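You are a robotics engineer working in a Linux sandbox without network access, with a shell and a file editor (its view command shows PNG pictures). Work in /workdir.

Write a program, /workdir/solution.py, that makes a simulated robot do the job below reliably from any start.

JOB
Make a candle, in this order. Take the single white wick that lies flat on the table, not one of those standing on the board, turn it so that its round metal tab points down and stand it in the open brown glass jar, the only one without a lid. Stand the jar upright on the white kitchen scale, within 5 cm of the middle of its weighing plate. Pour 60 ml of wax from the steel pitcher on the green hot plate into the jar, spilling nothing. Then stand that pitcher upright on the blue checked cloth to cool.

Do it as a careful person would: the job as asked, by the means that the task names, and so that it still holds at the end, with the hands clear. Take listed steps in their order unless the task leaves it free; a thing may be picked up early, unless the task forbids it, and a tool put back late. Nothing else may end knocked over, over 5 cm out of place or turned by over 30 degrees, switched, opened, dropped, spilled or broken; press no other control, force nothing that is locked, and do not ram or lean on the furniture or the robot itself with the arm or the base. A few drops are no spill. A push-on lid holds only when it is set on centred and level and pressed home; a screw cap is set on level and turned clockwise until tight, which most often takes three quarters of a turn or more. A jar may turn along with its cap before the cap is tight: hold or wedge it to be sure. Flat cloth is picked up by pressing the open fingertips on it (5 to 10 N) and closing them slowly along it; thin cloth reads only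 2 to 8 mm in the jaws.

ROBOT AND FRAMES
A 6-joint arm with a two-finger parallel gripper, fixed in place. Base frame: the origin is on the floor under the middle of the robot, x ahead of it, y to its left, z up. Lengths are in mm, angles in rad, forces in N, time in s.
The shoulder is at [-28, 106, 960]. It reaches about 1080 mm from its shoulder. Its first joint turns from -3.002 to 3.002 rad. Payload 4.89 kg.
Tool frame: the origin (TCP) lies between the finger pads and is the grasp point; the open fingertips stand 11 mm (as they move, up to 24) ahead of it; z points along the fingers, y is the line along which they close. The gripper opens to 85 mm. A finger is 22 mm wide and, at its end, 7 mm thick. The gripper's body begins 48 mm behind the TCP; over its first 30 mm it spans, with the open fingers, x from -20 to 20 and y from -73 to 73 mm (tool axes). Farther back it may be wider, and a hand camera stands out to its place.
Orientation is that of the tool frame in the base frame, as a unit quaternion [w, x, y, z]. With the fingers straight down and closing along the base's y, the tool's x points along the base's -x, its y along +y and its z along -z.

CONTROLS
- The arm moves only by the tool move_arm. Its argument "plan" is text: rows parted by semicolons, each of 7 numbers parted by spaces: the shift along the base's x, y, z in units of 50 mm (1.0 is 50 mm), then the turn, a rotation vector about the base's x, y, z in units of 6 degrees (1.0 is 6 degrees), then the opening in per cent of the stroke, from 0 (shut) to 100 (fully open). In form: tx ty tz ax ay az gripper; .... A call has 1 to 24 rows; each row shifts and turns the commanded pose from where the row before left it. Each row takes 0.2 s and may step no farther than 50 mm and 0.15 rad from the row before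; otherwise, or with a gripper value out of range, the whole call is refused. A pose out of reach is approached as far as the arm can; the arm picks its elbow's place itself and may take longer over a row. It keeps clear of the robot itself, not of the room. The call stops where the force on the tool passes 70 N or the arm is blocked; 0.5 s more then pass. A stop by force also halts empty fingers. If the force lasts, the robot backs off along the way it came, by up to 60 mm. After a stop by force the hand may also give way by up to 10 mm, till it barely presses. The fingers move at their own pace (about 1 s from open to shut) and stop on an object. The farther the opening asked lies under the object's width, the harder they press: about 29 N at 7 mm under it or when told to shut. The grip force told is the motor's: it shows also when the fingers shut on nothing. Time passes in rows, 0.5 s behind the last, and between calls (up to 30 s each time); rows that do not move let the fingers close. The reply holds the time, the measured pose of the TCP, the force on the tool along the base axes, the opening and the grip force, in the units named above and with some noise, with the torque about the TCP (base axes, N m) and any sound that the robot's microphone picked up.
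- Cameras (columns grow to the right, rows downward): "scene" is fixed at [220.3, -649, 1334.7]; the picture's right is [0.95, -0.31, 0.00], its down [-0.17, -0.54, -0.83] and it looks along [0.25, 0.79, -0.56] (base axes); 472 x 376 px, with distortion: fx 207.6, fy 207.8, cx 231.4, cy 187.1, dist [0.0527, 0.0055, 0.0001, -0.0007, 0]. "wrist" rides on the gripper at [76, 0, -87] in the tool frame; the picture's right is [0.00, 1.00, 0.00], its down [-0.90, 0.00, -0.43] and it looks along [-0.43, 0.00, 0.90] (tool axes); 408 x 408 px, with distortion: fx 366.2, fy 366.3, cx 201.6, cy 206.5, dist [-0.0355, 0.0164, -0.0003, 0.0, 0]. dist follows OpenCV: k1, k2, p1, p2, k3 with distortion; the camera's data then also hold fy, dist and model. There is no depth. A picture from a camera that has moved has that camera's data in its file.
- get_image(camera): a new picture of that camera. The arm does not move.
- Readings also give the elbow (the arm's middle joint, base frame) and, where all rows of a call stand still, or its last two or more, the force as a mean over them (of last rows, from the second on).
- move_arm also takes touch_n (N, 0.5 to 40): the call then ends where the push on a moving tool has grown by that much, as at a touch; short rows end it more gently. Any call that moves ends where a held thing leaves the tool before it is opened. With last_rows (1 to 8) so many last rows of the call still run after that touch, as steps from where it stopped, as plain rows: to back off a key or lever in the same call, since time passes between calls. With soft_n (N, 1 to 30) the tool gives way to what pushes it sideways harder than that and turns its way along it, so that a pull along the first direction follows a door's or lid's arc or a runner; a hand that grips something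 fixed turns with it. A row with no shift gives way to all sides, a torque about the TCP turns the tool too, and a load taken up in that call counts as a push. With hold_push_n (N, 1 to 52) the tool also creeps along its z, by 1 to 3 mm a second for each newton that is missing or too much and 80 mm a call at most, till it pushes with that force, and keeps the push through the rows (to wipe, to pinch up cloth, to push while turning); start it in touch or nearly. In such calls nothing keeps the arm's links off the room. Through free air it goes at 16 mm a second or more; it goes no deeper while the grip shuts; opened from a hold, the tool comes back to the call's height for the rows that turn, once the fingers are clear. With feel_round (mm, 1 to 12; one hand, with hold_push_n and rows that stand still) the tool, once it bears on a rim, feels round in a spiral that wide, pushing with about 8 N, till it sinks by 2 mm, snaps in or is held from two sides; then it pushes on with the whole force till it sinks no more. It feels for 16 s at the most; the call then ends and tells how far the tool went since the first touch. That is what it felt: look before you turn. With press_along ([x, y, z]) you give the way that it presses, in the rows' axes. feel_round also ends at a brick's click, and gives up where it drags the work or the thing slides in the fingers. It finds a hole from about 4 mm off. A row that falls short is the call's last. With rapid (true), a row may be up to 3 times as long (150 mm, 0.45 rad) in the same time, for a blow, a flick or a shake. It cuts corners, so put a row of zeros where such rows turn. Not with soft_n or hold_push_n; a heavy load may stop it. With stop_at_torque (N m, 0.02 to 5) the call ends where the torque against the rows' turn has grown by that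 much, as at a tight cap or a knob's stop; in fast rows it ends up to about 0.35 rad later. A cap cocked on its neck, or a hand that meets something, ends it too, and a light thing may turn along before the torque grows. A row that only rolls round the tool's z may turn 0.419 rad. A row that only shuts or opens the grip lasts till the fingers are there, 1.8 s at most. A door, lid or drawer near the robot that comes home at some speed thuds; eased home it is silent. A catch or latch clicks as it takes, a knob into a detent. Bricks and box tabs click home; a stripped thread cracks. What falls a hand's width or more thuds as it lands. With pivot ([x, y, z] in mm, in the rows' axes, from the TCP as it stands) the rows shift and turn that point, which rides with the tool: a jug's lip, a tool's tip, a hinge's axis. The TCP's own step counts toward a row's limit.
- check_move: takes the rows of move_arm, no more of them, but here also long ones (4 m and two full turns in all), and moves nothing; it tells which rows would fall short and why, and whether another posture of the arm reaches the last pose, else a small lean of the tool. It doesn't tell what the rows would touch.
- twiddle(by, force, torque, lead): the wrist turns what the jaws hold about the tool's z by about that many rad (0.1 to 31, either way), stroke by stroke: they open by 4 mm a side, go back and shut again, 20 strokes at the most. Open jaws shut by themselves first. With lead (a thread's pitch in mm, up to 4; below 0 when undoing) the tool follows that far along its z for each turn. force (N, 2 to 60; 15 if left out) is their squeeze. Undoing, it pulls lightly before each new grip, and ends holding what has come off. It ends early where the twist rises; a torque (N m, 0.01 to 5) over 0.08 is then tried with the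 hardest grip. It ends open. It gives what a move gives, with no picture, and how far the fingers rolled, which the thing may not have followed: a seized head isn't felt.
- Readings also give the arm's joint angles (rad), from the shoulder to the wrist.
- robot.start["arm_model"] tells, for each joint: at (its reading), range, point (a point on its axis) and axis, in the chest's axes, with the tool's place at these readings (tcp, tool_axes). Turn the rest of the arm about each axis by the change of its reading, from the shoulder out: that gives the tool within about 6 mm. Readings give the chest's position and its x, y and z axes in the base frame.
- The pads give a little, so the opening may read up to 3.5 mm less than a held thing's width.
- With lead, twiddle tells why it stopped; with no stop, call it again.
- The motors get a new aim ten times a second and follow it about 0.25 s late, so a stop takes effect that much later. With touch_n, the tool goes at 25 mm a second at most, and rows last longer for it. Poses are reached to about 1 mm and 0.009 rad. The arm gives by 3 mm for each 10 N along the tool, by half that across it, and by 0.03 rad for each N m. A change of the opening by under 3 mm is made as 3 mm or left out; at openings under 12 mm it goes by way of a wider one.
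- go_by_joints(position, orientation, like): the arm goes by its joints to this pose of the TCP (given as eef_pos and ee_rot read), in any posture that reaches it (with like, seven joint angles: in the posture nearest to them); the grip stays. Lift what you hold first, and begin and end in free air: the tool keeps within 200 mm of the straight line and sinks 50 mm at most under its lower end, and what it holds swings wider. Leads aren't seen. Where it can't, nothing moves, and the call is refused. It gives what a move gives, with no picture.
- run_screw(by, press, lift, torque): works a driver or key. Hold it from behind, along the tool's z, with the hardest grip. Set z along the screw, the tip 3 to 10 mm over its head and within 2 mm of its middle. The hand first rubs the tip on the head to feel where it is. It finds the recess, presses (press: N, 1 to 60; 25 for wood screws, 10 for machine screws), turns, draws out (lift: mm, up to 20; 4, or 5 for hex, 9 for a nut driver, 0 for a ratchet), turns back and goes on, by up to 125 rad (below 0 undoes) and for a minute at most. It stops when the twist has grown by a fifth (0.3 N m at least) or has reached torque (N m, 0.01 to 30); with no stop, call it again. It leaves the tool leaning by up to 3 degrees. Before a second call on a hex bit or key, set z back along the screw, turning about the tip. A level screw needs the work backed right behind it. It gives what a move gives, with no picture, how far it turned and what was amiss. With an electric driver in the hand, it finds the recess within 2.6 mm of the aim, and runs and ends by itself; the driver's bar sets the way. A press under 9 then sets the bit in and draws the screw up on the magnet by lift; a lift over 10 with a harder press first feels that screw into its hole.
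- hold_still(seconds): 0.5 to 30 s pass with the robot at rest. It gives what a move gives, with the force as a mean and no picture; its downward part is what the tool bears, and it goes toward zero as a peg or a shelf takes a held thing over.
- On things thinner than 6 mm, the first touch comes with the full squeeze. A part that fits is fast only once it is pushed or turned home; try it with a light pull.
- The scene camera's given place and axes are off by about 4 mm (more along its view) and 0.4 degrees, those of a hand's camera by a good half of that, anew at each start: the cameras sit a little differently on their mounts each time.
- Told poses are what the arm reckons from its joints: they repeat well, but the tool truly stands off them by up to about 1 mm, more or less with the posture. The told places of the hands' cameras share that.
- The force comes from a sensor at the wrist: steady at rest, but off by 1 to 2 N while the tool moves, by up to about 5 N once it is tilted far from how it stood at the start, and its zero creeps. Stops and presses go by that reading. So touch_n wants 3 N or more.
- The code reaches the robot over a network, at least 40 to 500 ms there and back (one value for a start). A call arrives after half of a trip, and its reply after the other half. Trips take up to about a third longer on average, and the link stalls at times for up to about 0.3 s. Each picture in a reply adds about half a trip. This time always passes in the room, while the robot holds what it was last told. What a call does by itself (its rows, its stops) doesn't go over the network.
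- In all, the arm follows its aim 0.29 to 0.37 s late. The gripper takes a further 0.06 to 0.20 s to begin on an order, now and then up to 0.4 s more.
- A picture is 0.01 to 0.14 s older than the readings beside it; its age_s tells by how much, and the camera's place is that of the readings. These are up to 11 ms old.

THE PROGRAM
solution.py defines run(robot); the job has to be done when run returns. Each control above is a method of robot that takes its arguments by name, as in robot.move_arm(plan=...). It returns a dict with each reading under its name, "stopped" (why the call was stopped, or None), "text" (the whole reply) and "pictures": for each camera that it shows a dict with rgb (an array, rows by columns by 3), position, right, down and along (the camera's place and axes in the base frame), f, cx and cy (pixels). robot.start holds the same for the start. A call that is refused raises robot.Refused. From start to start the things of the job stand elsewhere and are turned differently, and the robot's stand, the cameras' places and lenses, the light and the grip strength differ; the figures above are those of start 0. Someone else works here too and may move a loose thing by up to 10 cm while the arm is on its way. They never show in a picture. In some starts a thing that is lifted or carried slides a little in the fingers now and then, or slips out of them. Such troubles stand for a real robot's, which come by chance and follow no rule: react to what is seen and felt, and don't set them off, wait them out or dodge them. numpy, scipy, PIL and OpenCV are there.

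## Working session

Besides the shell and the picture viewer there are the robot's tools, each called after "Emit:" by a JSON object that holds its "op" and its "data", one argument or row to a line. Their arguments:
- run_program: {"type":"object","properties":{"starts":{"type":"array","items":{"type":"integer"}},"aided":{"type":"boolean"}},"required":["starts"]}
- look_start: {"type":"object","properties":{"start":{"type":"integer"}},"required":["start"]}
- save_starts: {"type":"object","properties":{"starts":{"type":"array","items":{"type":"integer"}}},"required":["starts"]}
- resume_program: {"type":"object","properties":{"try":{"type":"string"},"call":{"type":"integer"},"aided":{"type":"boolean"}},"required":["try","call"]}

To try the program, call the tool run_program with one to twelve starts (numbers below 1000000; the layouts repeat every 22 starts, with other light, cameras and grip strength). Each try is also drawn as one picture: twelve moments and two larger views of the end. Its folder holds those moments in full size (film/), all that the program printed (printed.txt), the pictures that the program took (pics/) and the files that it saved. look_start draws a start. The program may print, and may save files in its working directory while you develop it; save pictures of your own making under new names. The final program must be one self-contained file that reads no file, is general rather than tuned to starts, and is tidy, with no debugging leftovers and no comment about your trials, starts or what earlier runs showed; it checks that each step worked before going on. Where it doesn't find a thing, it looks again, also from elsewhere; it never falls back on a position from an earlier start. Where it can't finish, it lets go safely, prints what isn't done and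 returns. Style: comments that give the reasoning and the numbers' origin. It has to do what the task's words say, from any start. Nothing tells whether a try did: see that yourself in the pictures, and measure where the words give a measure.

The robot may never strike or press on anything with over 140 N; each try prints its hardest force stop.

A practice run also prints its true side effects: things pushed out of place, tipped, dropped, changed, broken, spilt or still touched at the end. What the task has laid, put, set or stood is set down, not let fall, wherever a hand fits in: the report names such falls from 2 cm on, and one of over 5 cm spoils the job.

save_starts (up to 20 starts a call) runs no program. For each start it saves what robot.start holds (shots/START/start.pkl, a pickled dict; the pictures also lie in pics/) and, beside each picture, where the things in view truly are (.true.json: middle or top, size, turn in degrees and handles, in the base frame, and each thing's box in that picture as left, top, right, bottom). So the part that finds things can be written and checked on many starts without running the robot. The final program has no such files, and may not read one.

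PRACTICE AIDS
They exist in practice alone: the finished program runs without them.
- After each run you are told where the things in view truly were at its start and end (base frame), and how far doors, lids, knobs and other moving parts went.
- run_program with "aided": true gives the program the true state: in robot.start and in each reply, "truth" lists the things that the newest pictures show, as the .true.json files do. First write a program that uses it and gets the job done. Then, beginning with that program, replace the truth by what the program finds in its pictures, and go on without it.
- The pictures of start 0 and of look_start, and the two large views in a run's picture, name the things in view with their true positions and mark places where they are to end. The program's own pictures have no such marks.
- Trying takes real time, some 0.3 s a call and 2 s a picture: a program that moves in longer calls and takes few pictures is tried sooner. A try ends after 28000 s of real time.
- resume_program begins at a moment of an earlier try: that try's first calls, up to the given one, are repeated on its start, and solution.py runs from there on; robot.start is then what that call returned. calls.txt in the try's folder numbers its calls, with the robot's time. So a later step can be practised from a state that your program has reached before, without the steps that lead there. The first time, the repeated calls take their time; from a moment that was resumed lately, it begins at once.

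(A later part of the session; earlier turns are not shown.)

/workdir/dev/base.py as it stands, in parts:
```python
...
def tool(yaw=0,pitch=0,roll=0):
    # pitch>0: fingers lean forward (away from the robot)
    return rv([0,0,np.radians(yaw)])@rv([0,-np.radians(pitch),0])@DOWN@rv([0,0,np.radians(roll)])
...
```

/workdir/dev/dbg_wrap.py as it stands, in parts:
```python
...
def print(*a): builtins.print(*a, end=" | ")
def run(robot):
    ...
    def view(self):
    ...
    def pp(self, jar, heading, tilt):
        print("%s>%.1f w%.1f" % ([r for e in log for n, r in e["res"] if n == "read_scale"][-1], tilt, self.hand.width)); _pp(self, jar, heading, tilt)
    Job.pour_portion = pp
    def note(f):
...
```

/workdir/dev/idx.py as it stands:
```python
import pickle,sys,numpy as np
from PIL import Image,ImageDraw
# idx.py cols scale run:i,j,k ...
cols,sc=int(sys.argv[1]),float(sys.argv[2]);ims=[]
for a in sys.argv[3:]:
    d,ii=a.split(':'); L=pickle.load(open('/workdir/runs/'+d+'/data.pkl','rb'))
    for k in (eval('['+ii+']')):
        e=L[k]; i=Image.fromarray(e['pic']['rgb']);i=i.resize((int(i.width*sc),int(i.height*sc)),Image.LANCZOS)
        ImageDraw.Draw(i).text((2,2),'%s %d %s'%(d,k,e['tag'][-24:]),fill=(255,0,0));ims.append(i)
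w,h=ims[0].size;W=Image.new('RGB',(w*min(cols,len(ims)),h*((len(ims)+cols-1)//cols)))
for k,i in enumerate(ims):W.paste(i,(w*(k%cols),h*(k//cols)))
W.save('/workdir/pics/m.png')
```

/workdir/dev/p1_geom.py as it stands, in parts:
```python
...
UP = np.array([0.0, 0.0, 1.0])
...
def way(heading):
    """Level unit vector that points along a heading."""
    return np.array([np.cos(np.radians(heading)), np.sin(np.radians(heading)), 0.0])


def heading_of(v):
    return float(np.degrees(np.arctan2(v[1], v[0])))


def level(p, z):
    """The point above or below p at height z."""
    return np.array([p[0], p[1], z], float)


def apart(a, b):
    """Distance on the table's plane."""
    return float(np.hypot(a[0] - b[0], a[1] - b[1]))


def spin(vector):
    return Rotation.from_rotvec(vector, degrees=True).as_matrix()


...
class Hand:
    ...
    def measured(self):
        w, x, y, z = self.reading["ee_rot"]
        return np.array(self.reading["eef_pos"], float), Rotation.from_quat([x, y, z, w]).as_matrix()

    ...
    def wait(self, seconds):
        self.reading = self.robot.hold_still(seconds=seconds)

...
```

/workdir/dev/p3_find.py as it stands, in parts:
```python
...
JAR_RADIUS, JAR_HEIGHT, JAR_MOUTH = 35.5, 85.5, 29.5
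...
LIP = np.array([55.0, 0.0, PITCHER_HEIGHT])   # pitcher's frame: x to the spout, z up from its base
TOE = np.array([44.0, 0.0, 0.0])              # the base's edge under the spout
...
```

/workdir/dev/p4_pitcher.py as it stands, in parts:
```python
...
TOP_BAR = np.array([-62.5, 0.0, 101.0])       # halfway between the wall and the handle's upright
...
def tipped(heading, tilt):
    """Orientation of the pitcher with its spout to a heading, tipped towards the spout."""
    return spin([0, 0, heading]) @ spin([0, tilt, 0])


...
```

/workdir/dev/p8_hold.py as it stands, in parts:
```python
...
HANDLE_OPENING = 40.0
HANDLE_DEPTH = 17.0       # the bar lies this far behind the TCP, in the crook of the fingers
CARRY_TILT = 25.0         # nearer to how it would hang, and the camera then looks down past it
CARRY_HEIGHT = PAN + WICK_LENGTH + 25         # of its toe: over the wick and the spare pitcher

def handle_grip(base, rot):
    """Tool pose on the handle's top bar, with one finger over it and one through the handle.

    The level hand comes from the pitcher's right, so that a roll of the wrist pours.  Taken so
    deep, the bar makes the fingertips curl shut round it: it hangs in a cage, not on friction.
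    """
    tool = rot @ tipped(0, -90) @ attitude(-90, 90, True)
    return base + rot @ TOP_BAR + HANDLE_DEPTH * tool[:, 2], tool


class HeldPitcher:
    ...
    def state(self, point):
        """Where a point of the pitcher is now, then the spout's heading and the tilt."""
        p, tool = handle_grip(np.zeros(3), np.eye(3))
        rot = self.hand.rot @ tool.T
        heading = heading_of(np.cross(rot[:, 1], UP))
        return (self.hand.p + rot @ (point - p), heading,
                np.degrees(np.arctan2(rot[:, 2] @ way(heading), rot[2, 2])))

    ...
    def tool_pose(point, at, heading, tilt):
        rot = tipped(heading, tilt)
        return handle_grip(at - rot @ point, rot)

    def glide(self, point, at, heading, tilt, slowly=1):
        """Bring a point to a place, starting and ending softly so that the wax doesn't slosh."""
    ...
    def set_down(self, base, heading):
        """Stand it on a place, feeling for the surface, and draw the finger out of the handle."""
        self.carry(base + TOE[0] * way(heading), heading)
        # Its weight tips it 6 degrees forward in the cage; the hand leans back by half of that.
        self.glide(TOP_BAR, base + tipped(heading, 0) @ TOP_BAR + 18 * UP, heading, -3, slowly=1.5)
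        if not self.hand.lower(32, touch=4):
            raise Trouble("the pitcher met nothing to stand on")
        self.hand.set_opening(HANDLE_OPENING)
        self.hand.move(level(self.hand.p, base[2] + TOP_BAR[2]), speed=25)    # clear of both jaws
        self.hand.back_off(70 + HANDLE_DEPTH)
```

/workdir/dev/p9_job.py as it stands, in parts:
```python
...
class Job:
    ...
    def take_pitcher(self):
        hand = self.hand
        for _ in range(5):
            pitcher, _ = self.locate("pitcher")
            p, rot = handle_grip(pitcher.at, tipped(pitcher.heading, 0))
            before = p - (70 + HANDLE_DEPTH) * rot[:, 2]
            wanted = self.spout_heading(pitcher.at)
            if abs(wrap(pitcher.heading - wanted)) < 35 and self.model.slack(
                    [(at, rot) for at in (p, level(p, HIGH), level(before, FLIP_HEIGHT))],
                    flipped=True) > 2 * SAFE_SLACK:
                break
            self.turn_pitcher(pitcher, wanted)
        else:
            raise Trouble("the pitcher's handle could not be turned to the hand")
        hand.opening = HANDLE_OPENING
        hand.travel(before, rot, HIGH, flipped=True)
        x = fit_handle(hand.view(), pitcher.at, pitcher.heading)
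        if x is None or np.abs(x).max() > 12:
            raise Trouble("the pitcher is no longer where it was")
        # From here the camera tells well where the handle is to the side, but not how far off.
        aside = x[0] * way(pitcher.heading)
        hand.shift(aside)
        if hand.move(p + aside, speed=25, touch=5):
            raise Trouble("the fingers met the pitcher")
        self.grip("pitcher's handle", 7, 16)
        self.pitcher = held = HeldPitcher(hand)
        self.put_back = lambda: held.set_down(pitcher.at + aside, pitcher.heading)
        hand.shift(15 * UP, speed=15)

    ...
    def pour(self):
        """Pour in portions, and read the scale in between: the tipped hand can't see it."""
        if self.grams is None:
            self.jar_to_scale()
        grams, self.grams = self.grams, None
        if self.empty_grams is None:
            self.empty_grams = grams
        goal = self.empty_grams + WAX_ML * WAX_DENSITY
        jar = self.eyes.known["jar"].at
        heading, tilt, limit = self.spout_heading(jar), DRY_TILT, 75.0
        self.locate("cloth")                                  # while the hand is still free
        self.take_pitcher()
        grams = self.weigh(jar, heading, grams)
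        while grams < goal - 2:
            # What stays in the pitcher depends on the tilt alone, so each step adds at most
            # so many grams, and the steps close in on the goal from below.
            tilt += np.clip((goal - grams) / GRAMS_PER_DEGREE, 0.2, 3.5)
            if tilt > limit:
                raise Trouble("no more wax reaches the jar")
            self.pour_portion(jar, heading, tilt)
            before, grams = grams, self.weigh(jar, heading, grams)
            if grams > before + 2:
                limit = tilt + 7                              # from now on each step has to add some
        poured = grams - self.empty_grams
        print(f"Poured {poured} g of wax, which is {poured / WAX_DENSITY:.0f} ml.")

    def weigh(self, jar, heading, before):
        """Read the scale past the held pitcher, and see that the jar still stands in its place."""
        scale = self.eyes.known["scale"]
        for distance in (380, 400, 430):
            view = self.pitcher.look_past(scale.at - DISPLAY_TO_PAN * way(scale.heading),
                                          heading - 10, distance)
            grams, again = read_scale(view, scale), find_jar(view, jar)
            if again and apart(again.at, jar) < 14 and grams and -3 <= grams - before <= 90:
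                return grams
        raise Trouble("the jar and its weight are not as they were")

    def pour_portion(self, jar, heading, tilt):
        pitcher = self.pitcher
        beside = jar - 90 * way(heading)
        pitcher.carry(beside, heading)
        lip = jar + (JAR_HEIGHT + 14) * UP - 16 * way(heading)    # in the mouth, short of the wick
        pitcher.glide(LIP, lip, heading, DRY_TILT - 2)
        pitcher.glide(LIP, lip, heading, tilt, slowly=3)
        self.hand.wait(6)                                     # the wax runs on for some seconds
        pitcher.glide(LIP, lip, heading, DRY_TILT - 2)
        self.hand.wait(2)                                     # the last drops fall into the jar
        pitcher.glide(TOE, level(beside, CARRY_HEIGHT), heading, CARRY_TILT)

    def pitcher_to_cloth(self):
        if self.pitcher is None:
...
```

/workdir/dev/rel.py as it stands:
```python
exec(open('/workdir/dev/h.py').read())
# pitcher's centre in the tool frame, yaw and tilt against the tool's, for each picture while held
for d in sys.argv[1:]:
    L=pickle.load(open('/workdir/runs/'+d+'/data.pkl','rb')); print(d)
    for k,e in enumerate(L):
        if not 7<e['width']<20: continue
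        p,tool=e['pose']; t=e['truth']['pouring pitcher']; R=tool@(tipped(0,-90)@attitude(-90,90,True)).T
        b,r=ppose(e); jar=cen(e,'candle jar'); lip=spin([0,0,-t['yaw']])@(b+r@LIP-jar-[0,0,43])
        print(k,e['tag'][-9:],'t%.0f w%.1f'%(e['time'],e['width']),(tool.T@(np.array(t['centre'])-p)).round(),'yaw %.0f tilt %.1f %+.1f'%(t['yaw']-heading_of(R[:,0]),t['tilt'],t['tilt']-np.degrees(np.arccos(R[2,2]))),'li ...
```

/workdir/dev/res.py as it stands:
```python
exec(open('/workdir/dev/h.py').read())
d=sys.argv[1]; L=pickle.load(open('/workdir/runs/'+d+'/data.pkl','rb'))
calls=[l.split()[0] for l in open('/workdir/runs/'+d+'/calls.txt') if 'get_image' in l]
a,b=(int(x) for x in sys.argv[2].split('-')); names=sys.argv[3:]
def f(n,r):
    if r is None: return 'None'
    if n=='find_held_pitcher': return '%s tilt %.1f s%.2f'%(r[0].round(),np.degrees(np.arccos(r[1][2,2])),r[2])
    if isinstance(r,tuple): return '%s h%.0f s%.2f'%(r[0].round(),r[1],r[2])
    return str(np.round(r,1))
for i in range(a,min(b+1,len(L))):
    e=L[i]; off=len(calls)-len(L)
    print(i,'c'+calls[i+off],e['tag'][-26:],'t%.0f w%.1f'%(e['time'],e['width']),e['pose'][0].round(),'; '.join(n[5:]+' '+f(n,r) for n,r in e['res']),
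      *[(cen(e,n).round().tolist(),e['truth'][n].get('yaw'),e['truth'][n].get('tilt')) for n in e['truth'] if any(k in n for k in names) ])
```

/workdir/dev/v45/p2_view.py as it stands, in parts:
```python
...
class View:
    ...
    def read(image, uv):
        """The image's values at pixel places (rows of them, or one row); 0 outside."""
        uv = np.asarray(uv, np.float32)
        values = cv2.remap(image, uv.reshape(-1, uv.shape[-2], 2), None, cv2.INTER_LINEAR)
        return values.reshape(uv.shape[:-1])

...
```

View /workdir/pics/m.png

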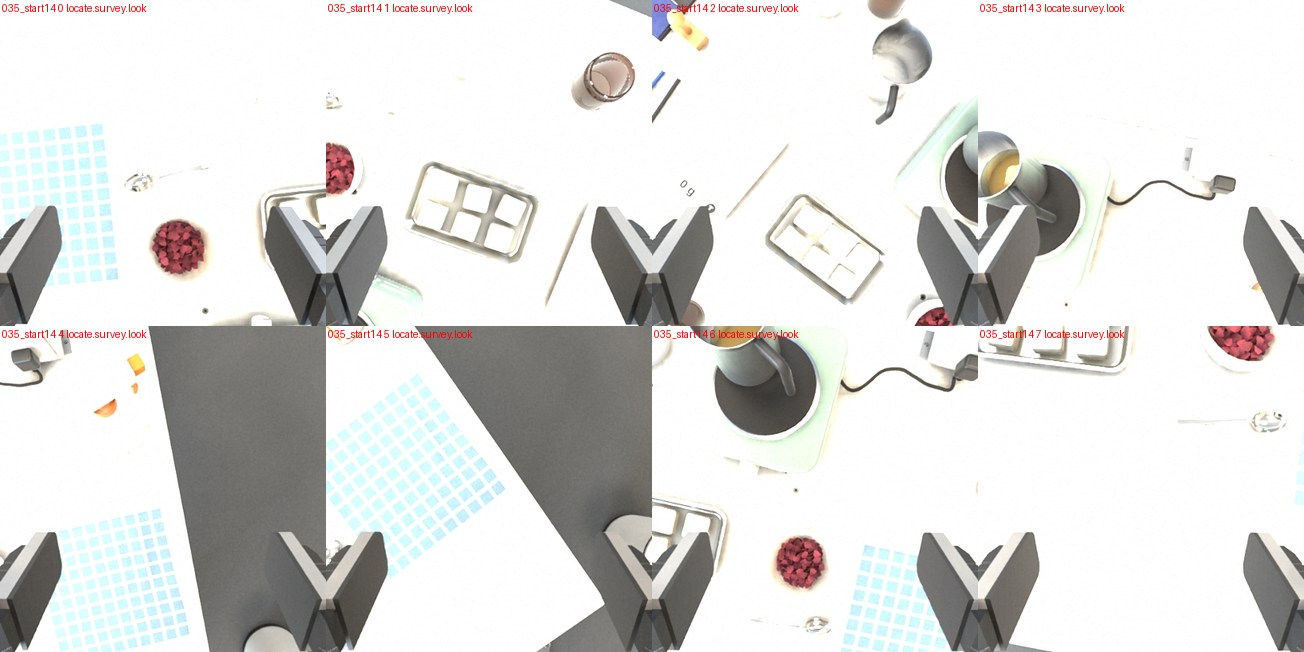

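```bash
cd /workdir; cat > dev/sub.py <<'E'
def sub(f,*pairs):
    s=open(f).read()
    for a,b in pairs:
        assert s.count(a)==1,(f,a,s.count(a))
        s=s.replace(a,b)
    open(f,'w').write(s)
E
python - <<'E'
exec(open('dev/sub.py').read())
sub('dev/p8_hold.py',
('''HANDLE_DEPTH = 17.0       # the bar lies this far behind the TCP, in the crook of the fingers
CARRY_TILT = 25.0 ''','''HANDLE_DEPTH = 19.0       # the bar lies this far behind the TCP, in the crook of the fingers
SAG = tipped(-2.5, 5.0)   # how its weight turns it in the play of that crook, to about 2 degrees
CARRY_TILT = 30.0 '''),
("def handle_grip(base, rot):","def handle_grip(bar, rot):"),
("    return base + rot @ TOP_BAR + HANDLE_DEPTH * tool[:, 2], tool","    return bar + HANDLE_DEPTH * tool[:, 2], tool"),
('''        p, tool = handle_grip(np.zeros(3), np.eye(3))
        rot = self.hand.rot @ tool.T
''','''        p, tool = self.tool_pose(point, np.zeros(3), 0, 0)
        at, rot = self.hand.measured()
        rot = rot @ tool.T
'''),
("        return (self.hand.p + rot @ (point - p), heading,\n                np.degrees","        return (at - rot @ p, heading,\n                np.degrees"),
("        return handle_grip(at - rot @ point, rot)","        return handle_grip(at + rot @ (TOP_BAR - point), rot @ SAG.T)"),
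('''        # Its weight tips it 6 degrees forward in the cage; the hand leans back by half of that.
        self.glide(TOP_BAR, base + tipped(heading, 0) @ TOP_BAR + 18 * UP, heading, -3, slowly=1.5)
''','''        # It lands toe first and rocks flat within the play, rather than over its heel.
        self.glide(TOP_BAR, base + tipped(heading, 0) @ TOP_BAR + 18 * UP, heading, 2, slowly=1.5)
'''))
sub('dev/p9_job.py',
('''            p, rot = handle_grip(pitcher.at, tipped(pitcher.heading, 0))
''','''            upright = tipped(pitcher.heading, 0)
            p, rot = handle_grip(pitcher.at + upright @ TOP_BAR, upright)
'''),
('''            self.pour_portion(jar, heading, tilt)
''','''            tilt = self.pour_portion(jar, heading, tilt)
'''),
('''            if again and apart(again.at, jar) < 14 and grams and -3 <= grams - before <= 90:
                return grams
''','''            if again and grams and -3 <= grams - before <= 90:
                # From so low, the jar's distance is far less sure than its bearing.
                off = spin([0, 0, -heading_of(jar - view.at)]) @ (again.at - jar)
                if abs(off[0]) < 26 and abs(off[1]) < 14:
                    return grams
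'''),
('''    def pour_portion(self, jar, heading, tilt):
''','''    def pour_portion(self, jar, heading, tilt):
        """Tip the pitcher over the jar for a while; give the tilt that was truly reached."""
'''),
('''        lip = jar + (JAR_HEIGHT + 14) * UP - 16 * way(heading)    # in the mouth, short of the wick
''','''        lip = jar + (JAR_HEIGHT + 16) * UP - 15 * way(heading)    # in the mouth, short of the wick
'''),
('''        pitcher.glide(LIP, lip, heading, tilt, slowly=3)
        self.hand.wait(6)                                     # the wax runs on for some seconds
''','''        # A long turn may end half a degree off, which is 6 g, so the last degree goes by itself.
        pitcher.glide(LIP, lip, heading, tilt - 1, slowly=3)
        pitcher.glide(LIP, lip, heading, tilt)
        self.hand.wait(6)                                     # the wax runs on for some seconds
        reached = pitcher.state(LIP)[2]
'''),
('''        pitcher.glide(TOE, level(beside, CARRY_HEIGHT), heading, CARRY_TILT)
''','''        pitcher.glide(TOE, level(beside, CARRY_HEIGHT), heading, CARRY_TILT)
        return reached
'''))
sub('dev/dbg_wrap.py',
('''        print("%s>%.1f w%.1f" % ([r for e in log for n, r in e["res"] if n == "read_scale"][-1], tilt, self.hand.width)); _pp(self, jar, heading, tilt)
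''','''        got = _pp(self, jar, heading, tilt)
        print("%s>%.1f/%.1f w%.1f" % ([r for e in log for n, r in e["res"] if n == "read_scale"][-1], tilt, got, self.hand.width)); return got
'''))
E
sh dev/build.sh dbg_wrap.py
```

```text
1486 ../solution.py
```

Emit:
{"op": "run_program", "data": {
  "starts": [8,23,24,25],
  "aided": true
}}

```text
start 8: the program ran to its end; ended at 1693 s after 622 calls; force stops 0; side effects: spilled 220 ml or g; the machine was left at fault (fault pitcher); something was spilt; picture: runs/047_start8/film.png
truly, at the start (base frame, mm): waxed wick middle [545.0, 56.0, 745.0], turned -90.0 degrees; candle jar middle [544.0, 235.0, 783.0], turned 34.0 degrees; kitchen scale pan top [828.0, 440.0, 758.0], turned -90.0 degrees; pouring pitcher middle [1048.0, 58.0, 871.0], turned -122.0 degrees; cleaning cloth middle [750.0, -287.0, 741.0], its own corners [[615.0, -165.0, 741.0], [629.0, -421.0, 741.0], [884.0, -410.0, 741.0], [873.0, -151.0, 742.0]], 100% lying open
truly, at the end (base frame, mm): pouring pitcher middle [1041.0, 39.0, 871.0], turned 88.0 degrees; cleaning cloth middle [750.0, -287.0, 741.0], its own corners [[615.0, -165.0, 741.0], [629.0, -421.0, 741.0], [884.0, -410.0, 741.0], [873.0, -151.0, 742.0]], 100% lying open; heat dial middle [944.0, 60.0, 771.0], turned to 0.0 degrees (shut 0.0, open 150.0); hot plate middle [1070.0, 60.0, 777.0], turned -90.0 degrees; petal bowl middle [820.0, -60.0, 768.0], turned -90.0 degrees; soy wax block middle [828.0, 122.0, 751.0], turned -90.0 degrees; soy wax block middle [778.0, 122.0, 751.0], turned -84.0 degrees; soy wax block middle [825.0, 180.0, 751.0], turned -88.0 degrees; wax tray middle [800.0, 180.0, 749.0], turned -87.0 degrees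; soy wax block middle [775.0, 180.0, 751.0], turned -82.0 degrees; hot plate cord middle [1156.0, -146.0, 748.0]; teaspoon middle [710.0, -70.0, 747.0], turned -80.0 degrees; soy wax block middle [822.0, 238.0, 751.0], turned -86.0 degrees; hot plate plug middle [1188.0, -230.0, 802.0], turned -90.0 degrees; soy wax block middle [772.0, 238.0, 751.0], turned -93.0 degrees; pouring pitcher middle [1089.0, 288.0, 797.0], turned 30.0 degrees
truly, parts that move: kitchen scale tare button slides from 0 (shut) to 2 (open) mm: -0 at the start, -0 to -0 on the way, -0 at the end; heat dial turns from 0 (shut) to 150 (open) degrees: 0 at the start, 0 to 0 on the way, 0 at the end; dial turns from 0 (shut) to 355 (open) degrees: 0 at the start, 0 to 0 on the way, 0 at the end
Trouble (stand the jar on the scale): the jar does not stand near the middle of the scale | 196>52.5/52.6 w16.0 | 197>56.1/56.3 w15.7 | 197>59.8/59.7 w15.7 | 197>63.2/63.3 w15.7 | 197>66.8/67.0 w15.7 | 197>70.5/70.6 w15.4 | 197>74.1/74.3 w15.4 | Trouble (pour 60 ml of wax): no more wax reaches the jar | 197>52.5/52.8 w10.2 | 197>56.3/56.4 w10.2 | 197>59.9/59.5 w10.2 | 197>63.0/63.0 w10.2 | 197>66.5/66.9 w9.9 | 196>70.4/70.3 w9.9 | 197>73.8/74.0 w9.9 | Trouble (pour 60 ml of wax): no more wax reaches the jar | 197>52.5/52.5 w10.2 | 196>56.0/56.1 w10.2 | 196>59.6/59.9 w10.2 | 197>63.4/63.4 w10.2 | 196>66.9/66.8 w10.2 | 197>70.3/70.3 w9.9 | 196>73.8/73.6 w9.9 | Trouble (pour 60 ml of wax): no more wax reaches the jar | Not done: pour 60 ml of wax; stand the pitcher on the cloth | pics 123 zoom 1.032 sink [-7.0, -1.0, -7.5, -2.0, -6.5, -1.5, -7.0, -2.0, -7.5, -2.0, -7.0, -2.0, -7.0, None, -1.0, -1.5, -2.0, 0.5, -0.5] lean [2, 0] |

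start 23: the program ran to its end; ended at 637 s after 291 calls; force stops 0; side effects: spilled 32 ml or g; something was spilt; picture: runs/047_start23/film.png
truly, at the start (base frame, mm): waxed wick middle [445.0, 56.0, 745.0], turned -90.0 degrees; candle jar middle [344.0, 396.0, 783.0], turned -168.0 degrees; kitchen scale pan top [728.0, 440.0, 758.0], turned -90.0 degrees; pouring pitcher middle [984.0, 16.0, 871.0], turned -179.0 degrees; cleaning cloth middle [650.0, -287.0, 741.0], its own corners [[515.0, -165.0, 741.0], [529.0, -421.0, 741.0], [784.0, -410.0, 741.0], [773.0, -151.0, 742.0]], 100% lying open; teaspoon middle [610.0, -70.0, 747.0], turned -80.0 degrees
truly, at the end (base frame, mm): candle jar middle [741.0, 440.0, 801.0], turned 99.0 degrees; kitchen scale pan top [728.0, 440.0, 758.0], turned -90.0 degrees; pouring pitcher middle [940.0, 36.0, 871.0], turned 80.0 degrees; cleaning cloth middle [650.0, -287.0, 741.0], its own corners [[515.0, -165.0, 741.0], [529.0, -421.0, 741.0], [784.0, -410.0, 741.0], [773.0, -151.0, 742.0]], 100% lying open; heat dial middle [844.0, 60.0, 771.0], turned to 0.0 degrees (shut 0.0, open 150.0); hot plate middle [970.0, 60.0, 777.0], turned -90.0 degrees; petal bowl middle [720.0, -60.0, 768.0], turned -90.0 degrees; soy wax block middle [728.0, 122.0, 751.0], turned -90.0 degrees; soy wax block middle [678.0, 122.0, 751.0], turned -84.0 degrees; soy wax block middle [725.0, 180.0, 751.0], turned -88.0 degrees; wax tray middle [700.0, 180.0, 749.0], turned -87.0 degrees; soy wax block middle [675.0, 180.0, 751.0], turned -82.0 degrees; soy wax block middle [722.0, 238.0, 751.0], turned -86.0 degrees; teaspoon middle [610.0, -70.0, 747.0], turned -80.0 degrees; hot plate cord middle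 [1056.0, -146.0, 748.0]; soy wax block middle [672.0, 238.0, 751.0], turned -93.0 degrees
truly, parts that move: heat dial turns from 0 (shut) to 150 (open) degrees: 0 at the start, 0 to 0 on the way, 0 at the end; kitchen scale tare button slides from 0 (shut) to 2 (open) mm: -0 at the start, -0 to -0 on the way, -0 at the end; spray bottle trigger turns from 0 (shut) to 20 (open) degrees: -0 at the start, -0 to -0 on the way, -0 at the end; dial turns from 0 (shut) to 355 (open) degrees: 0 at the start, 0 to 0 on the way, 0 at the end
196>52.5/52.5 w14.9 | Trouble (pour 60 ml of wax): the jar and its weight are not as they were | Trouble (pour 60 ml of wax): the jar and its weight are not as they were | Trouble (pour 60 ml of wax): the jar and its weight are not as they were | Not done: pour 60 ml of wax; stand the pitcher on the cloth | pics 69 zoom 1.010 sink [-7.0, -2.0, -7.0, -1.0, -1.5, -1.5, -0.5, -1.0, -2.0, -1.0, -1.0] lean [3, 0] |

start 24: the program ran to its end; ended at 207 s after 120 calls; force stops 0; side effects: none; picture: runs/047_start24/film.png
truly, at the start (base frame, mm): waxed wick middle [495.0, 6.0, 745.0], turned -90.0 degrees; candle jar middle [616.0, 84.0, 783.0], turned -176.0 degrees; kitchen scale pan top [778.0, 390.0, 758.0], turned -90.0 degrees; pouring pitcher middle [1021.0, -15.0, 871.0], turned -135.0 degrees; cleaning cloth middle [700.0, -337.0, 741.0], its own corners [[565.0, -215.0, 741.0], [579.0, -471.0, 741.0], [834.0, -460.0, 741.0], [823.0, -201.0, 742.0]], 100% lying open; jar lid middle [500.0, 450.0, 747.0], turned -90.0 degrees; kitchen scale tare button middle [674.0, 335.0, 759.0], slid to -0.0 (shut 0.0, open 2.0)
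truly, at the end (base frame, mm): waxed wick middle [694.0, 226.0, 824.0], turned 111.0 degrees; candle jar middle [698.0, 224.0, 802.0], turned -144.0 degrees; kitchen scale pan top [778.0, 390.0, 758.0], turned -90.0 degrees; pouring pitcher middle [1021.0, -15.0, 871.0], turned -135.0 degrees; cleaning cloth middle [700.0, -337.0, 741.0], its own corners [[565.0, -215.0, 741.0], [579.0, -471.0, 741.0], [834.0, -460.0, 741.0], [823.0, -201.0, 742.0]], 100% lying open; soy wax block middle [722.0, 188.0, 751.0], turned -93.0 degrees; soy wax block middle [725.0, 130.0, 751.0], turned -82.0 degrees; soy wax block middle [772.0, 188.0, 751.0], turned -86.0 degrees; wax tray middle [750.0, 130.0, 749.0], turned -87.0 degrees; soy wax block middle [728.0, 72.0, 751.0], turned -84.0 degrees; soy wax block middle [775.0, 130.0, 751.0], turned -88.0 degrees; soy wax block middle [778.0, 72.0, 751.0], turned -90.0 degrees; kitchen scale middle [760.0, 390.0, 749.0], turned -90.0 degrees; jar lid middle [500.0, 450.0, 747.0], turned -90.0 degrees; heat dial middle [894.0, 10.0, 771.0], turned to 0.0 degrees (shut 0.0, open 150.0); petal bowl middle [770.0, -110.0, 768.0], turned -90.0 degrees
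truly, parts that move: kitchen scale tare button slides from 0 (shut) to 2 (open) mm: -0 at the start, -0 to -0 on the way, -0 at the end; heat dial turns from 0 (shut) to 150 (open) degrees: 0 at the start, 0 to 0 on the way, 0 at the end; spray bottle trigger turns from 0 (shut) to 20 (open) degrees: -0 at the start, -0 to -0 on the way, -0 at the end
Trouble (stand the jar on the scale): the jar is no longer where it was | Trouble (stand the jar on the scale): the jar is no longer where it was | Trouble (stand the jar on the scale): the jar is no longer where it was | Not done: stand the jar on the scale; pour 60 ml of wax; stand the pitcher on the cloth | pics 32 zoom 1.018 sink [0.5, 0.5, 2.0, 2.5, 2.0, None] lean [0] |

start 25: the program ran to its end; ended at 503 s after 212 calls; force stops 0; side effects: none; picture: runs/047_start25/film.png
truly, at the start (base frame, mm): waxed wick middle [495.0, 56.0, 745.0], turned -90.0 degrees; candle jar middle [610.0, 124.0, 783.0], turned 93.0 degrees; kitchen scale pan top [778.0, 440.0, 758.0], turned -90.0 degrees; pouring pitcher middle [1040.0, 39.0, 871.0], turned 36.0 degrees; cleaning cloth middle [700.0, -287.0, 741.0], its own corners [[565.0, -165.0, 741.0], [579.0, -421.0, 741.0], [834.0, -410.0, 741.0], [823.0, -151.0, 742.0]], 100% lying open; teaspoon middle [660.0, -70.0, 747.0], turned -80.0 degrees; soy wax block middle [728.0, 122.0, 751.0], turned -84.0 degrees
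truly, at the end (base frame, mm): candle jar middle [797.0, 441.0, 801.0], turned 164.0 degrees; kitchen scale pan top [778.0, 440.0, 758.0], turned -90.0 degrees; pouring pitcher middle [685.0, -302.0, 798.0], turned 53.0 degrees; cleaning cloth middle [700.0, -287.0, 741.0], its own corners [[565.0, -165.0, 741.0], [579.0, -421.0, 741.0], [834.0, -410.0, 741.0], [823.0, -151.0, 742.0]], 100% lying open; teaspoon middle [660.0, -70.0, 747.0], turned -80.0 degrees; petal bowl middle [770.0, -60.0, 768.0], turned -90.0 degrees; spray bottle trigger middle [993.0, -404.0, 965.0], turned to -0.0 degrees (shut 0.0, open 20.0)
truly, parts that move: heat dial turns from 0 (shut) to 150 (open) degrees: 0 at the start, 0 to 0 on the way, 0 at the end; kitchen scale tare button slides from 0 (shut) to 2 (open) mm: -0 at the start, -0 to -0 on the way, -0 at the end; spray bottle trigger turns from 0 (shut) to 20 (open) degrees: -0 at the start, -0 to -0 on the way, -0 at the end; dial turns from 0 (shut) to 355 (open) degrees: 0 at the start, 0 to 0 on the way, 0 at the end
196>52.5/52.3 w10.5 | 196>55.8/55.8 w10.5 | 196>59.3/59.6 w10.5 | 202>63.1/62.9 w10.1 | 234>64.2/63.8 w10.1 | 244>64.2/64.3 w10.1 | Poured 55 g of wax, which is 62 ml. | The candle is made. | pics 44 zoom 1.028 sink [-1.0, -2.0, 0.0, -0.5, -1.0, -1.0, -1.0] lean [2, 0] |
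```

```bash
cd /workdir; python dev/rel.py $(ls runs | grep ^047) | grep -v look_past
```

```text
047_start23
45 ion.dwell t371 w14.9 [-32.  53. -17.] yaw 1 tilt 65.0 +17.5 lip [-30.  10.  -6.] []
047_start24
047_start25
31 ion.dwell t245 w10.5 [-35.  43. -18.] yaw -0 tilt 50.0 +2.7 lip [-14.   9.  22.] []
33 ion.dwell t283 w10.5 [-35.  43. -18.] yaw -1 tilt 54.0 +3.2 lip [-14.   8.  21.] []
35 ion.dwell t324 w10.5 [-35.  43. -19.] yaw -1 tilt 57.0 +2.4 lip [-14.   9.  21.] []
37 ion.dwell t365 w10.5 [-35.  43. -19.] yaw -1 tilt 61.0 +3.1 lip [-13.  10.  20.] []
39 ion.dwell t407 w10.1 [-35.  43. -20.] yaw -1 tilt 62.0 +3.2 lip [-13.  11.  20.] []
41 ion.dwell t448 w10.1 [-35.  43. -19.] yaw -1 tilt 62.0 +2.7 lip [-13.  11.  21.] []
047_start8
65 ion.dwell t569 w16.0 [-29.  55. -17.] yaw -1 tilt 69.0 +21.4 lip [-39.   6. -11.] []
67 ion.dwell t611 w15.7 [-30.  55. -18.] yaw -1 tilt 72.0 +20.7 lip [-40.   6. -10.] []
69 ion.dwell t656 w15.7 [-30.  55. -17.] yaw -0 tilt 75.0 +20.3 lip [-40.   8.  -7.] []
71 ion.dwell t701 w15.7 [-30.  55. -17.] yaw 1 tilt 78.0 +19.7 lip [-40.  12.  -5.] []
73 ion.dwell t746 w15.7 [-31.  55. -18.] yaw 4 tilt 82.0 +20.0 lip [-40.  18.  -4.] []
75 ion.dwell t792 w15.4 [-30.  55. -17.] yaw 8 tilt 85.0 +19.4 lip [-39.  25.  -2.] []
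77 ion.dwell t839 w15.4 [-31.  54. -16.] yaw 23 tilt 88.0 +18.7 lip [-28.  49.  -0.] []
87 ion.dwell t973 w10.2 [-34.  44. -19.] yaw -1 tilt 51.0 +3.2 lip [-13.   8.  21.] []
89 ion.dwell t1015 w10.2 [-35.  44. -19.] yaw -1 tilt 54.0 +2.6 lip [-12.   8.  21.] []
91 ion.dwell t1060 w10.2 [-35.  44. -19.] yaw -1 tilt 57.0 +2.5 lip [-11.   9.  21.] []
93 ion.dwell t1104 w10.2 [-34.  44. -19.] yaw -1 tilt 61.0 +3.0 lip [-12.   8.  20.] []
95 ion.dwell t1150 w10.2 [-35.  44. -20.] yaw -1 tilt 65.0 +3.1 lip [-12.  11.  20.] []
97 ion.dwell t1195 w9.9 [-35.  44. -20.] yaw -0 tilt 68.0 +2.7 lip [-11.  13.  21.] []
99 ion.dwell t1241 w9.9 [-35.  44. -20.] yaw 0 tilt 72.0 +3.0 lip [-10.  17.  19.] []
109 ion.dwell t1377 w10.2 [-35.  44. -19.] yaw -1 tilt 51.0 +3.5 lip [-14.   7.  19.] []
111 ion.dwell t1419 w10.2 [-35.  44. -20.] yaw -1 tilt 54.0 +2.9 lip [-12.   8.  21.] []
113 ion.dwell t1463 w10.2 [-35.  44. -20.] yaw -0 tilt 58.0 +3.1 lip [-13.   9.  20.] []
115 ion.dwell t1508 w10.2 [-35.  44. -20.] yaw -1 tilt 61.0 +2.6 lip [-12.   9.  20.] []
117 ion.dwell t1553 w10.2 [-34.  44. -20.] yaw -1 tilt 65.0 +3.2 lip [-11.  11.  20.] []
119 ion.dwell t1598 w9.9 [-35.  44. -20.] yaw 0 tilt 68.0 +2.7 lip [-9. 15. 20.] []
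121 ion.dwell t1644 w9.9 [-35.  44. -20.] yaw -0 tilt 71.0 +2.4 lip [-8. 13. 20.] []
```

```bash
cd /workdir; python dev/res.py 047_start8 14-18 "candle jar" | cut -c1-150; python dev/res.py 047_start8 44-64 "candle jar" | cut -c1-170 | sed 's/scale None; //g'; python dev/rel.py 047_start8 | head -3;  python dev/rel.py 047_start23 | head -12; python dev/res.py 047_start24 14-24 "candle jar" | cut -c1-150;  python dev/idx.py 4 0.8 047_start8:15,16,63,64 047_start23:43,44 047_start24:19,20
```

```text
14 c50 to_scale.move_jar.take_jar t112 w85.1 [486. 273. 867.] jar [550. 233. 740.] h0 s0.77 ([544.0, 235.0, 783.0], 34.0, 0)
15 c53 jar_to_scale.move_jar.sink t118 w68.5 [546. 236. 796.] ink -7.0 ([545.0, 236.0, 783.0], 35.0, 0)
16 c55 jar_to_scale.move_jar.sink t121 w68.5 [546. 236. 823.] ink -1.0 ([545.0, 236.0, 810.0], 35.0, 0)
17 c62 locate.locate.look t137 w84.8 [778. 387. 988.] scale 0; scale None; scale None; scale None; scale [830. 439. 758.] h0 s0.85 ([546.0, 236.0, 783
18 c66 locate.locate.look t143 w84.8 [478. 203. 957.] jar [545. 234. 740.] h0 s0.94 ([546.0, 236.0, 783.0], 35.0, 0)
44 c172 locate.locate.look t345 w84.8 [778. 388. 988.] scale 0; scale [830. 439. 758.] h0 s0.85 ([553.0, 242.0, 783.0], 40.0, 0)
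45 c176 locate.locate.look t352 w84.8 [484. 208. 957.] jar [552. 240. 740.] h0 s0.94 ([553.0, 242.0, 783.0], 40.0, 0)
46 c180 to_scale.move_jar.take_jar t360 w84.8 [493. 280. 866.] jar [558. 240. 740.] h0 s0.73 ([553.0, 242.0, 783.0], 40.0, 0)
47 c183 jar_to_scale.move_jar.sink t365 w67.2 [554. 243. 796.] ink -7.0 ([553.0, 243.0, 783.0], 40.0, 0)
48 c185 jar_to_scale.move_jar.sink t368 w67.2 [554. 243. 824.] ink None ([556.0, 241.0, 783.0], 48.0, 0)
49 c192 locate.locate.look t381 w85.1 [779. 388. 988.] scale 0; scale [830. 438. 758.] h-0 s0.86 ([556.0, 241.0, 783.0], 48.0, 0)
50 c196 locate.locate.look t387 w85.1 [486. 209. 958.] jar [555. 239. 740.] h0 s0.94 ([556.0, 241.0, 783.0], 48.0, 0)
51 c200 to_scale.move_jar.take_jar t395 w85.1 [496. 279. 866.] jar [561. 239. 740.] h0 s0.73 ([556.0, 241.0, 783.0], 48.0, 0)
52 c203 jar_to_scale.move_jar.sink t401 w68.8 [556. 242. 795.] ink -1.0 ([556.0, 242.0, 783.0], 48.0, 0)
53 c205 jar_to_scale.move_jar.sink t403 w68.8 [557. 242. 823.] ink -1.5 ([557.0, 242.0, 811.0], 48.0, 0)
54 c207 jar_to_scale.move_jar.sink t405 w68.8 [594. 267. 824.] ink -2.0 ([594.0, 267.0, 811.0], 56.0, 0)
55 c209 jar_to_scale.move_jar.sink t408 w67.5 [630. 292. 823.] ink 0.5 ([630.0, 292.0, 809.0], 60.0, 1)
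56 c211 jar_to_scale.move_jar.sink t410 w67.5 [668. 317. 823.] ink -0.5 ([667.0, 317.0, 809.0], 67.0, 1)
57 c218 locate.locate.look t428 w85.1 [777. 386. 988.] scale 196; scale [830. 438. 758.] h-0 s0.81; scale 196 ([844.0, 437.0, 801.0], 
58 c220 locate.locate.look t430 w85.1 [790. 385. 976.] jar [844. 435. 758.] h0 s0.93; lean 0.0 ([844.0, 437.0, 801.0], 105.0, 0)
59 c223 locate.locate.look t438 w85.1 [ 649. -270. 1138.] cloth [ 751. -283.  740.] h0 s0.87 ([844.0, 437.0, 801.0], 105.0, 0)
60 c225 locate.locate.look t442 w85.1 [ 968.   14. 1061.] pitcher [1034.   36.  814.] h-122 s0.77 ([844.0, 437.0, 801.0], 105.0, 0)
61 c239 locate.locate.look t482 w85.1 [ 991.   36. 1058.] pitcher [1053.   53.  814.] h136 s0.79 ([844.0, 437.0, 801.0], 105.0, 0)
62 c251 locate.locate.look t512 w85.1 [ 991.   36. 1060.] pitcher [1052.   58.  814.] h85 s0.78 ([844.0, 437.0, 801.0], 105.0, 0)
63 c255 _as_main.pour.take_pitcher t520 w40.3 [977.   2. 916.] andle [ 4.1 -0.3 -1.7  0.5] ([844.0, 437.0, 801.0], 105.0, 0)
64 c263 pour.weigh.look_past t544 w16.0 [482. 455. 917.] scale 196; jar [844. 443. 758.] h0 s0.90 ([844.0, 437.0, 801.0], 105.0, 0)
047_start8
64 look_past t544 w16.0 [-29.  56. -17.] yaw -2 tilt 46.0 +21.1  [196]
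65 ion.dwell t569 w16.0 [-29.  55. -17.] yaw -1 tilt 69.0 +21.4 lip [-39.   6. -11.] []
047_start23
44 look_past t348 w15.2 [-31.  54. -18.] yaw -0 tilt 43.0 +17.8  [196]
45 ion.dwell t371 w14.9 [-32.  53. -17.] yaw 1 tilt 65.0 +17.5 lip [-30.  10.  -6.] []
46 look_past t388 w14.9 [-32.  53. -17.] yaw 0 tilt 42.0 +17.3  [None]
47 look_past t396 w14.9 [-32.  52. -17.] yaw 0 tilt 43.0 +17.9  [None]
48 look_past t403 w14.9 [-31.  53. -18.] yaw 0 tilt 42.0 +17.2  [None]
56 look_past t491 w10.6 [-35.  43. -18.] yaw -2 tilt 27.0 +1.9  [None]
57 look_past t498 w10.6 [-34.  42. -18.] yaw -2 tilt 27.0 +2.0  [None]
58 look_past t506 w10.6 [-34.  43. -17.] yaw -2 tilt 27.0 +1.8  [None]
66 look_past t593 w10.6 [-35.  43. -19.] yaw -1 tilt 28.0 +3.2  [None]
67 look_past t601 w10.6 [-36.  44. -19.] yaw -1 tilt 28.0 +3.0  [None]
68 look_past t609 w10.6 [-35.  43. -19.] yaw -1 tilt 28.0 +2.5  [None]
14 c57 locate.locate.look t110 w85.2 [778. 378. 998.] scale 0; scale None; scale None; scale None; scale [779. 392. 758.] h0 s0.86 ([616.0, 84.0, 783.
15 c61 locate.locate.look t116 w85.2 [599.  83. 977.] jar [616.  86. 740.] h0 s0.92 ([616.0, 84.0, 783.0], -176.0, 0)
16 c64 to_scale.move_jar.take_jar t122 w85.2 [571. 141. 866.] jar [617.  86. 740.] h0 s0.81 ([616.0, 84.0, 783.0], -176.0, 0)
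17 c67 jar_to_scale.move_jar.sink t127 w69.1 [616.  86. 796.] ink 0.5 ([617.0, 84.0, 783.0], -175.0, 0)
18 c69 jar_to_scale.move_jar.sink t129 w69.1 [616.  86. 823.] ink 0.5 ([617.0, 85.0, 810.0], -175.0, 0)
19 c71 jar_to_scale.move_jar.sink t131 w68.4 [636. 121. 824.] ink 2.0 ([637.0, 119.0, 809.0], -171.0, 0)
20 c73 jar_to_scale.move_jar.sink t133 w68.4 [656. 155. 824.] ink 2.5 ([657.0, 155.0, 809.0], -161.0, 0)
21 c75 jar_to_scale.move_jar.sink t135 w68.4 [676. 190. 824.] ink 2.0 ([677.0, 189.0, 809.0], -152.0, 0)
22 c77 jar_to_scale.move_jar.sink t137 w68.4 [696. 225. 824.] ink None ([698.0, 224.0, 809.0], -144.0, 1)
23 c83 locate.locate.look t150 w85.2 [727. 342. 987.] scale 0; scale None; scale None; scale None; scale [781. 391. 758.] h0 s0.85 ([698.0, 224.0, 802
24 c87 locate.locate.look t155 w85.2 [634. 182. 957.] jar [711. 228. 740.] h0 s0.50 ([698.0, 224.0, 802.0], -144.0, 1)
```

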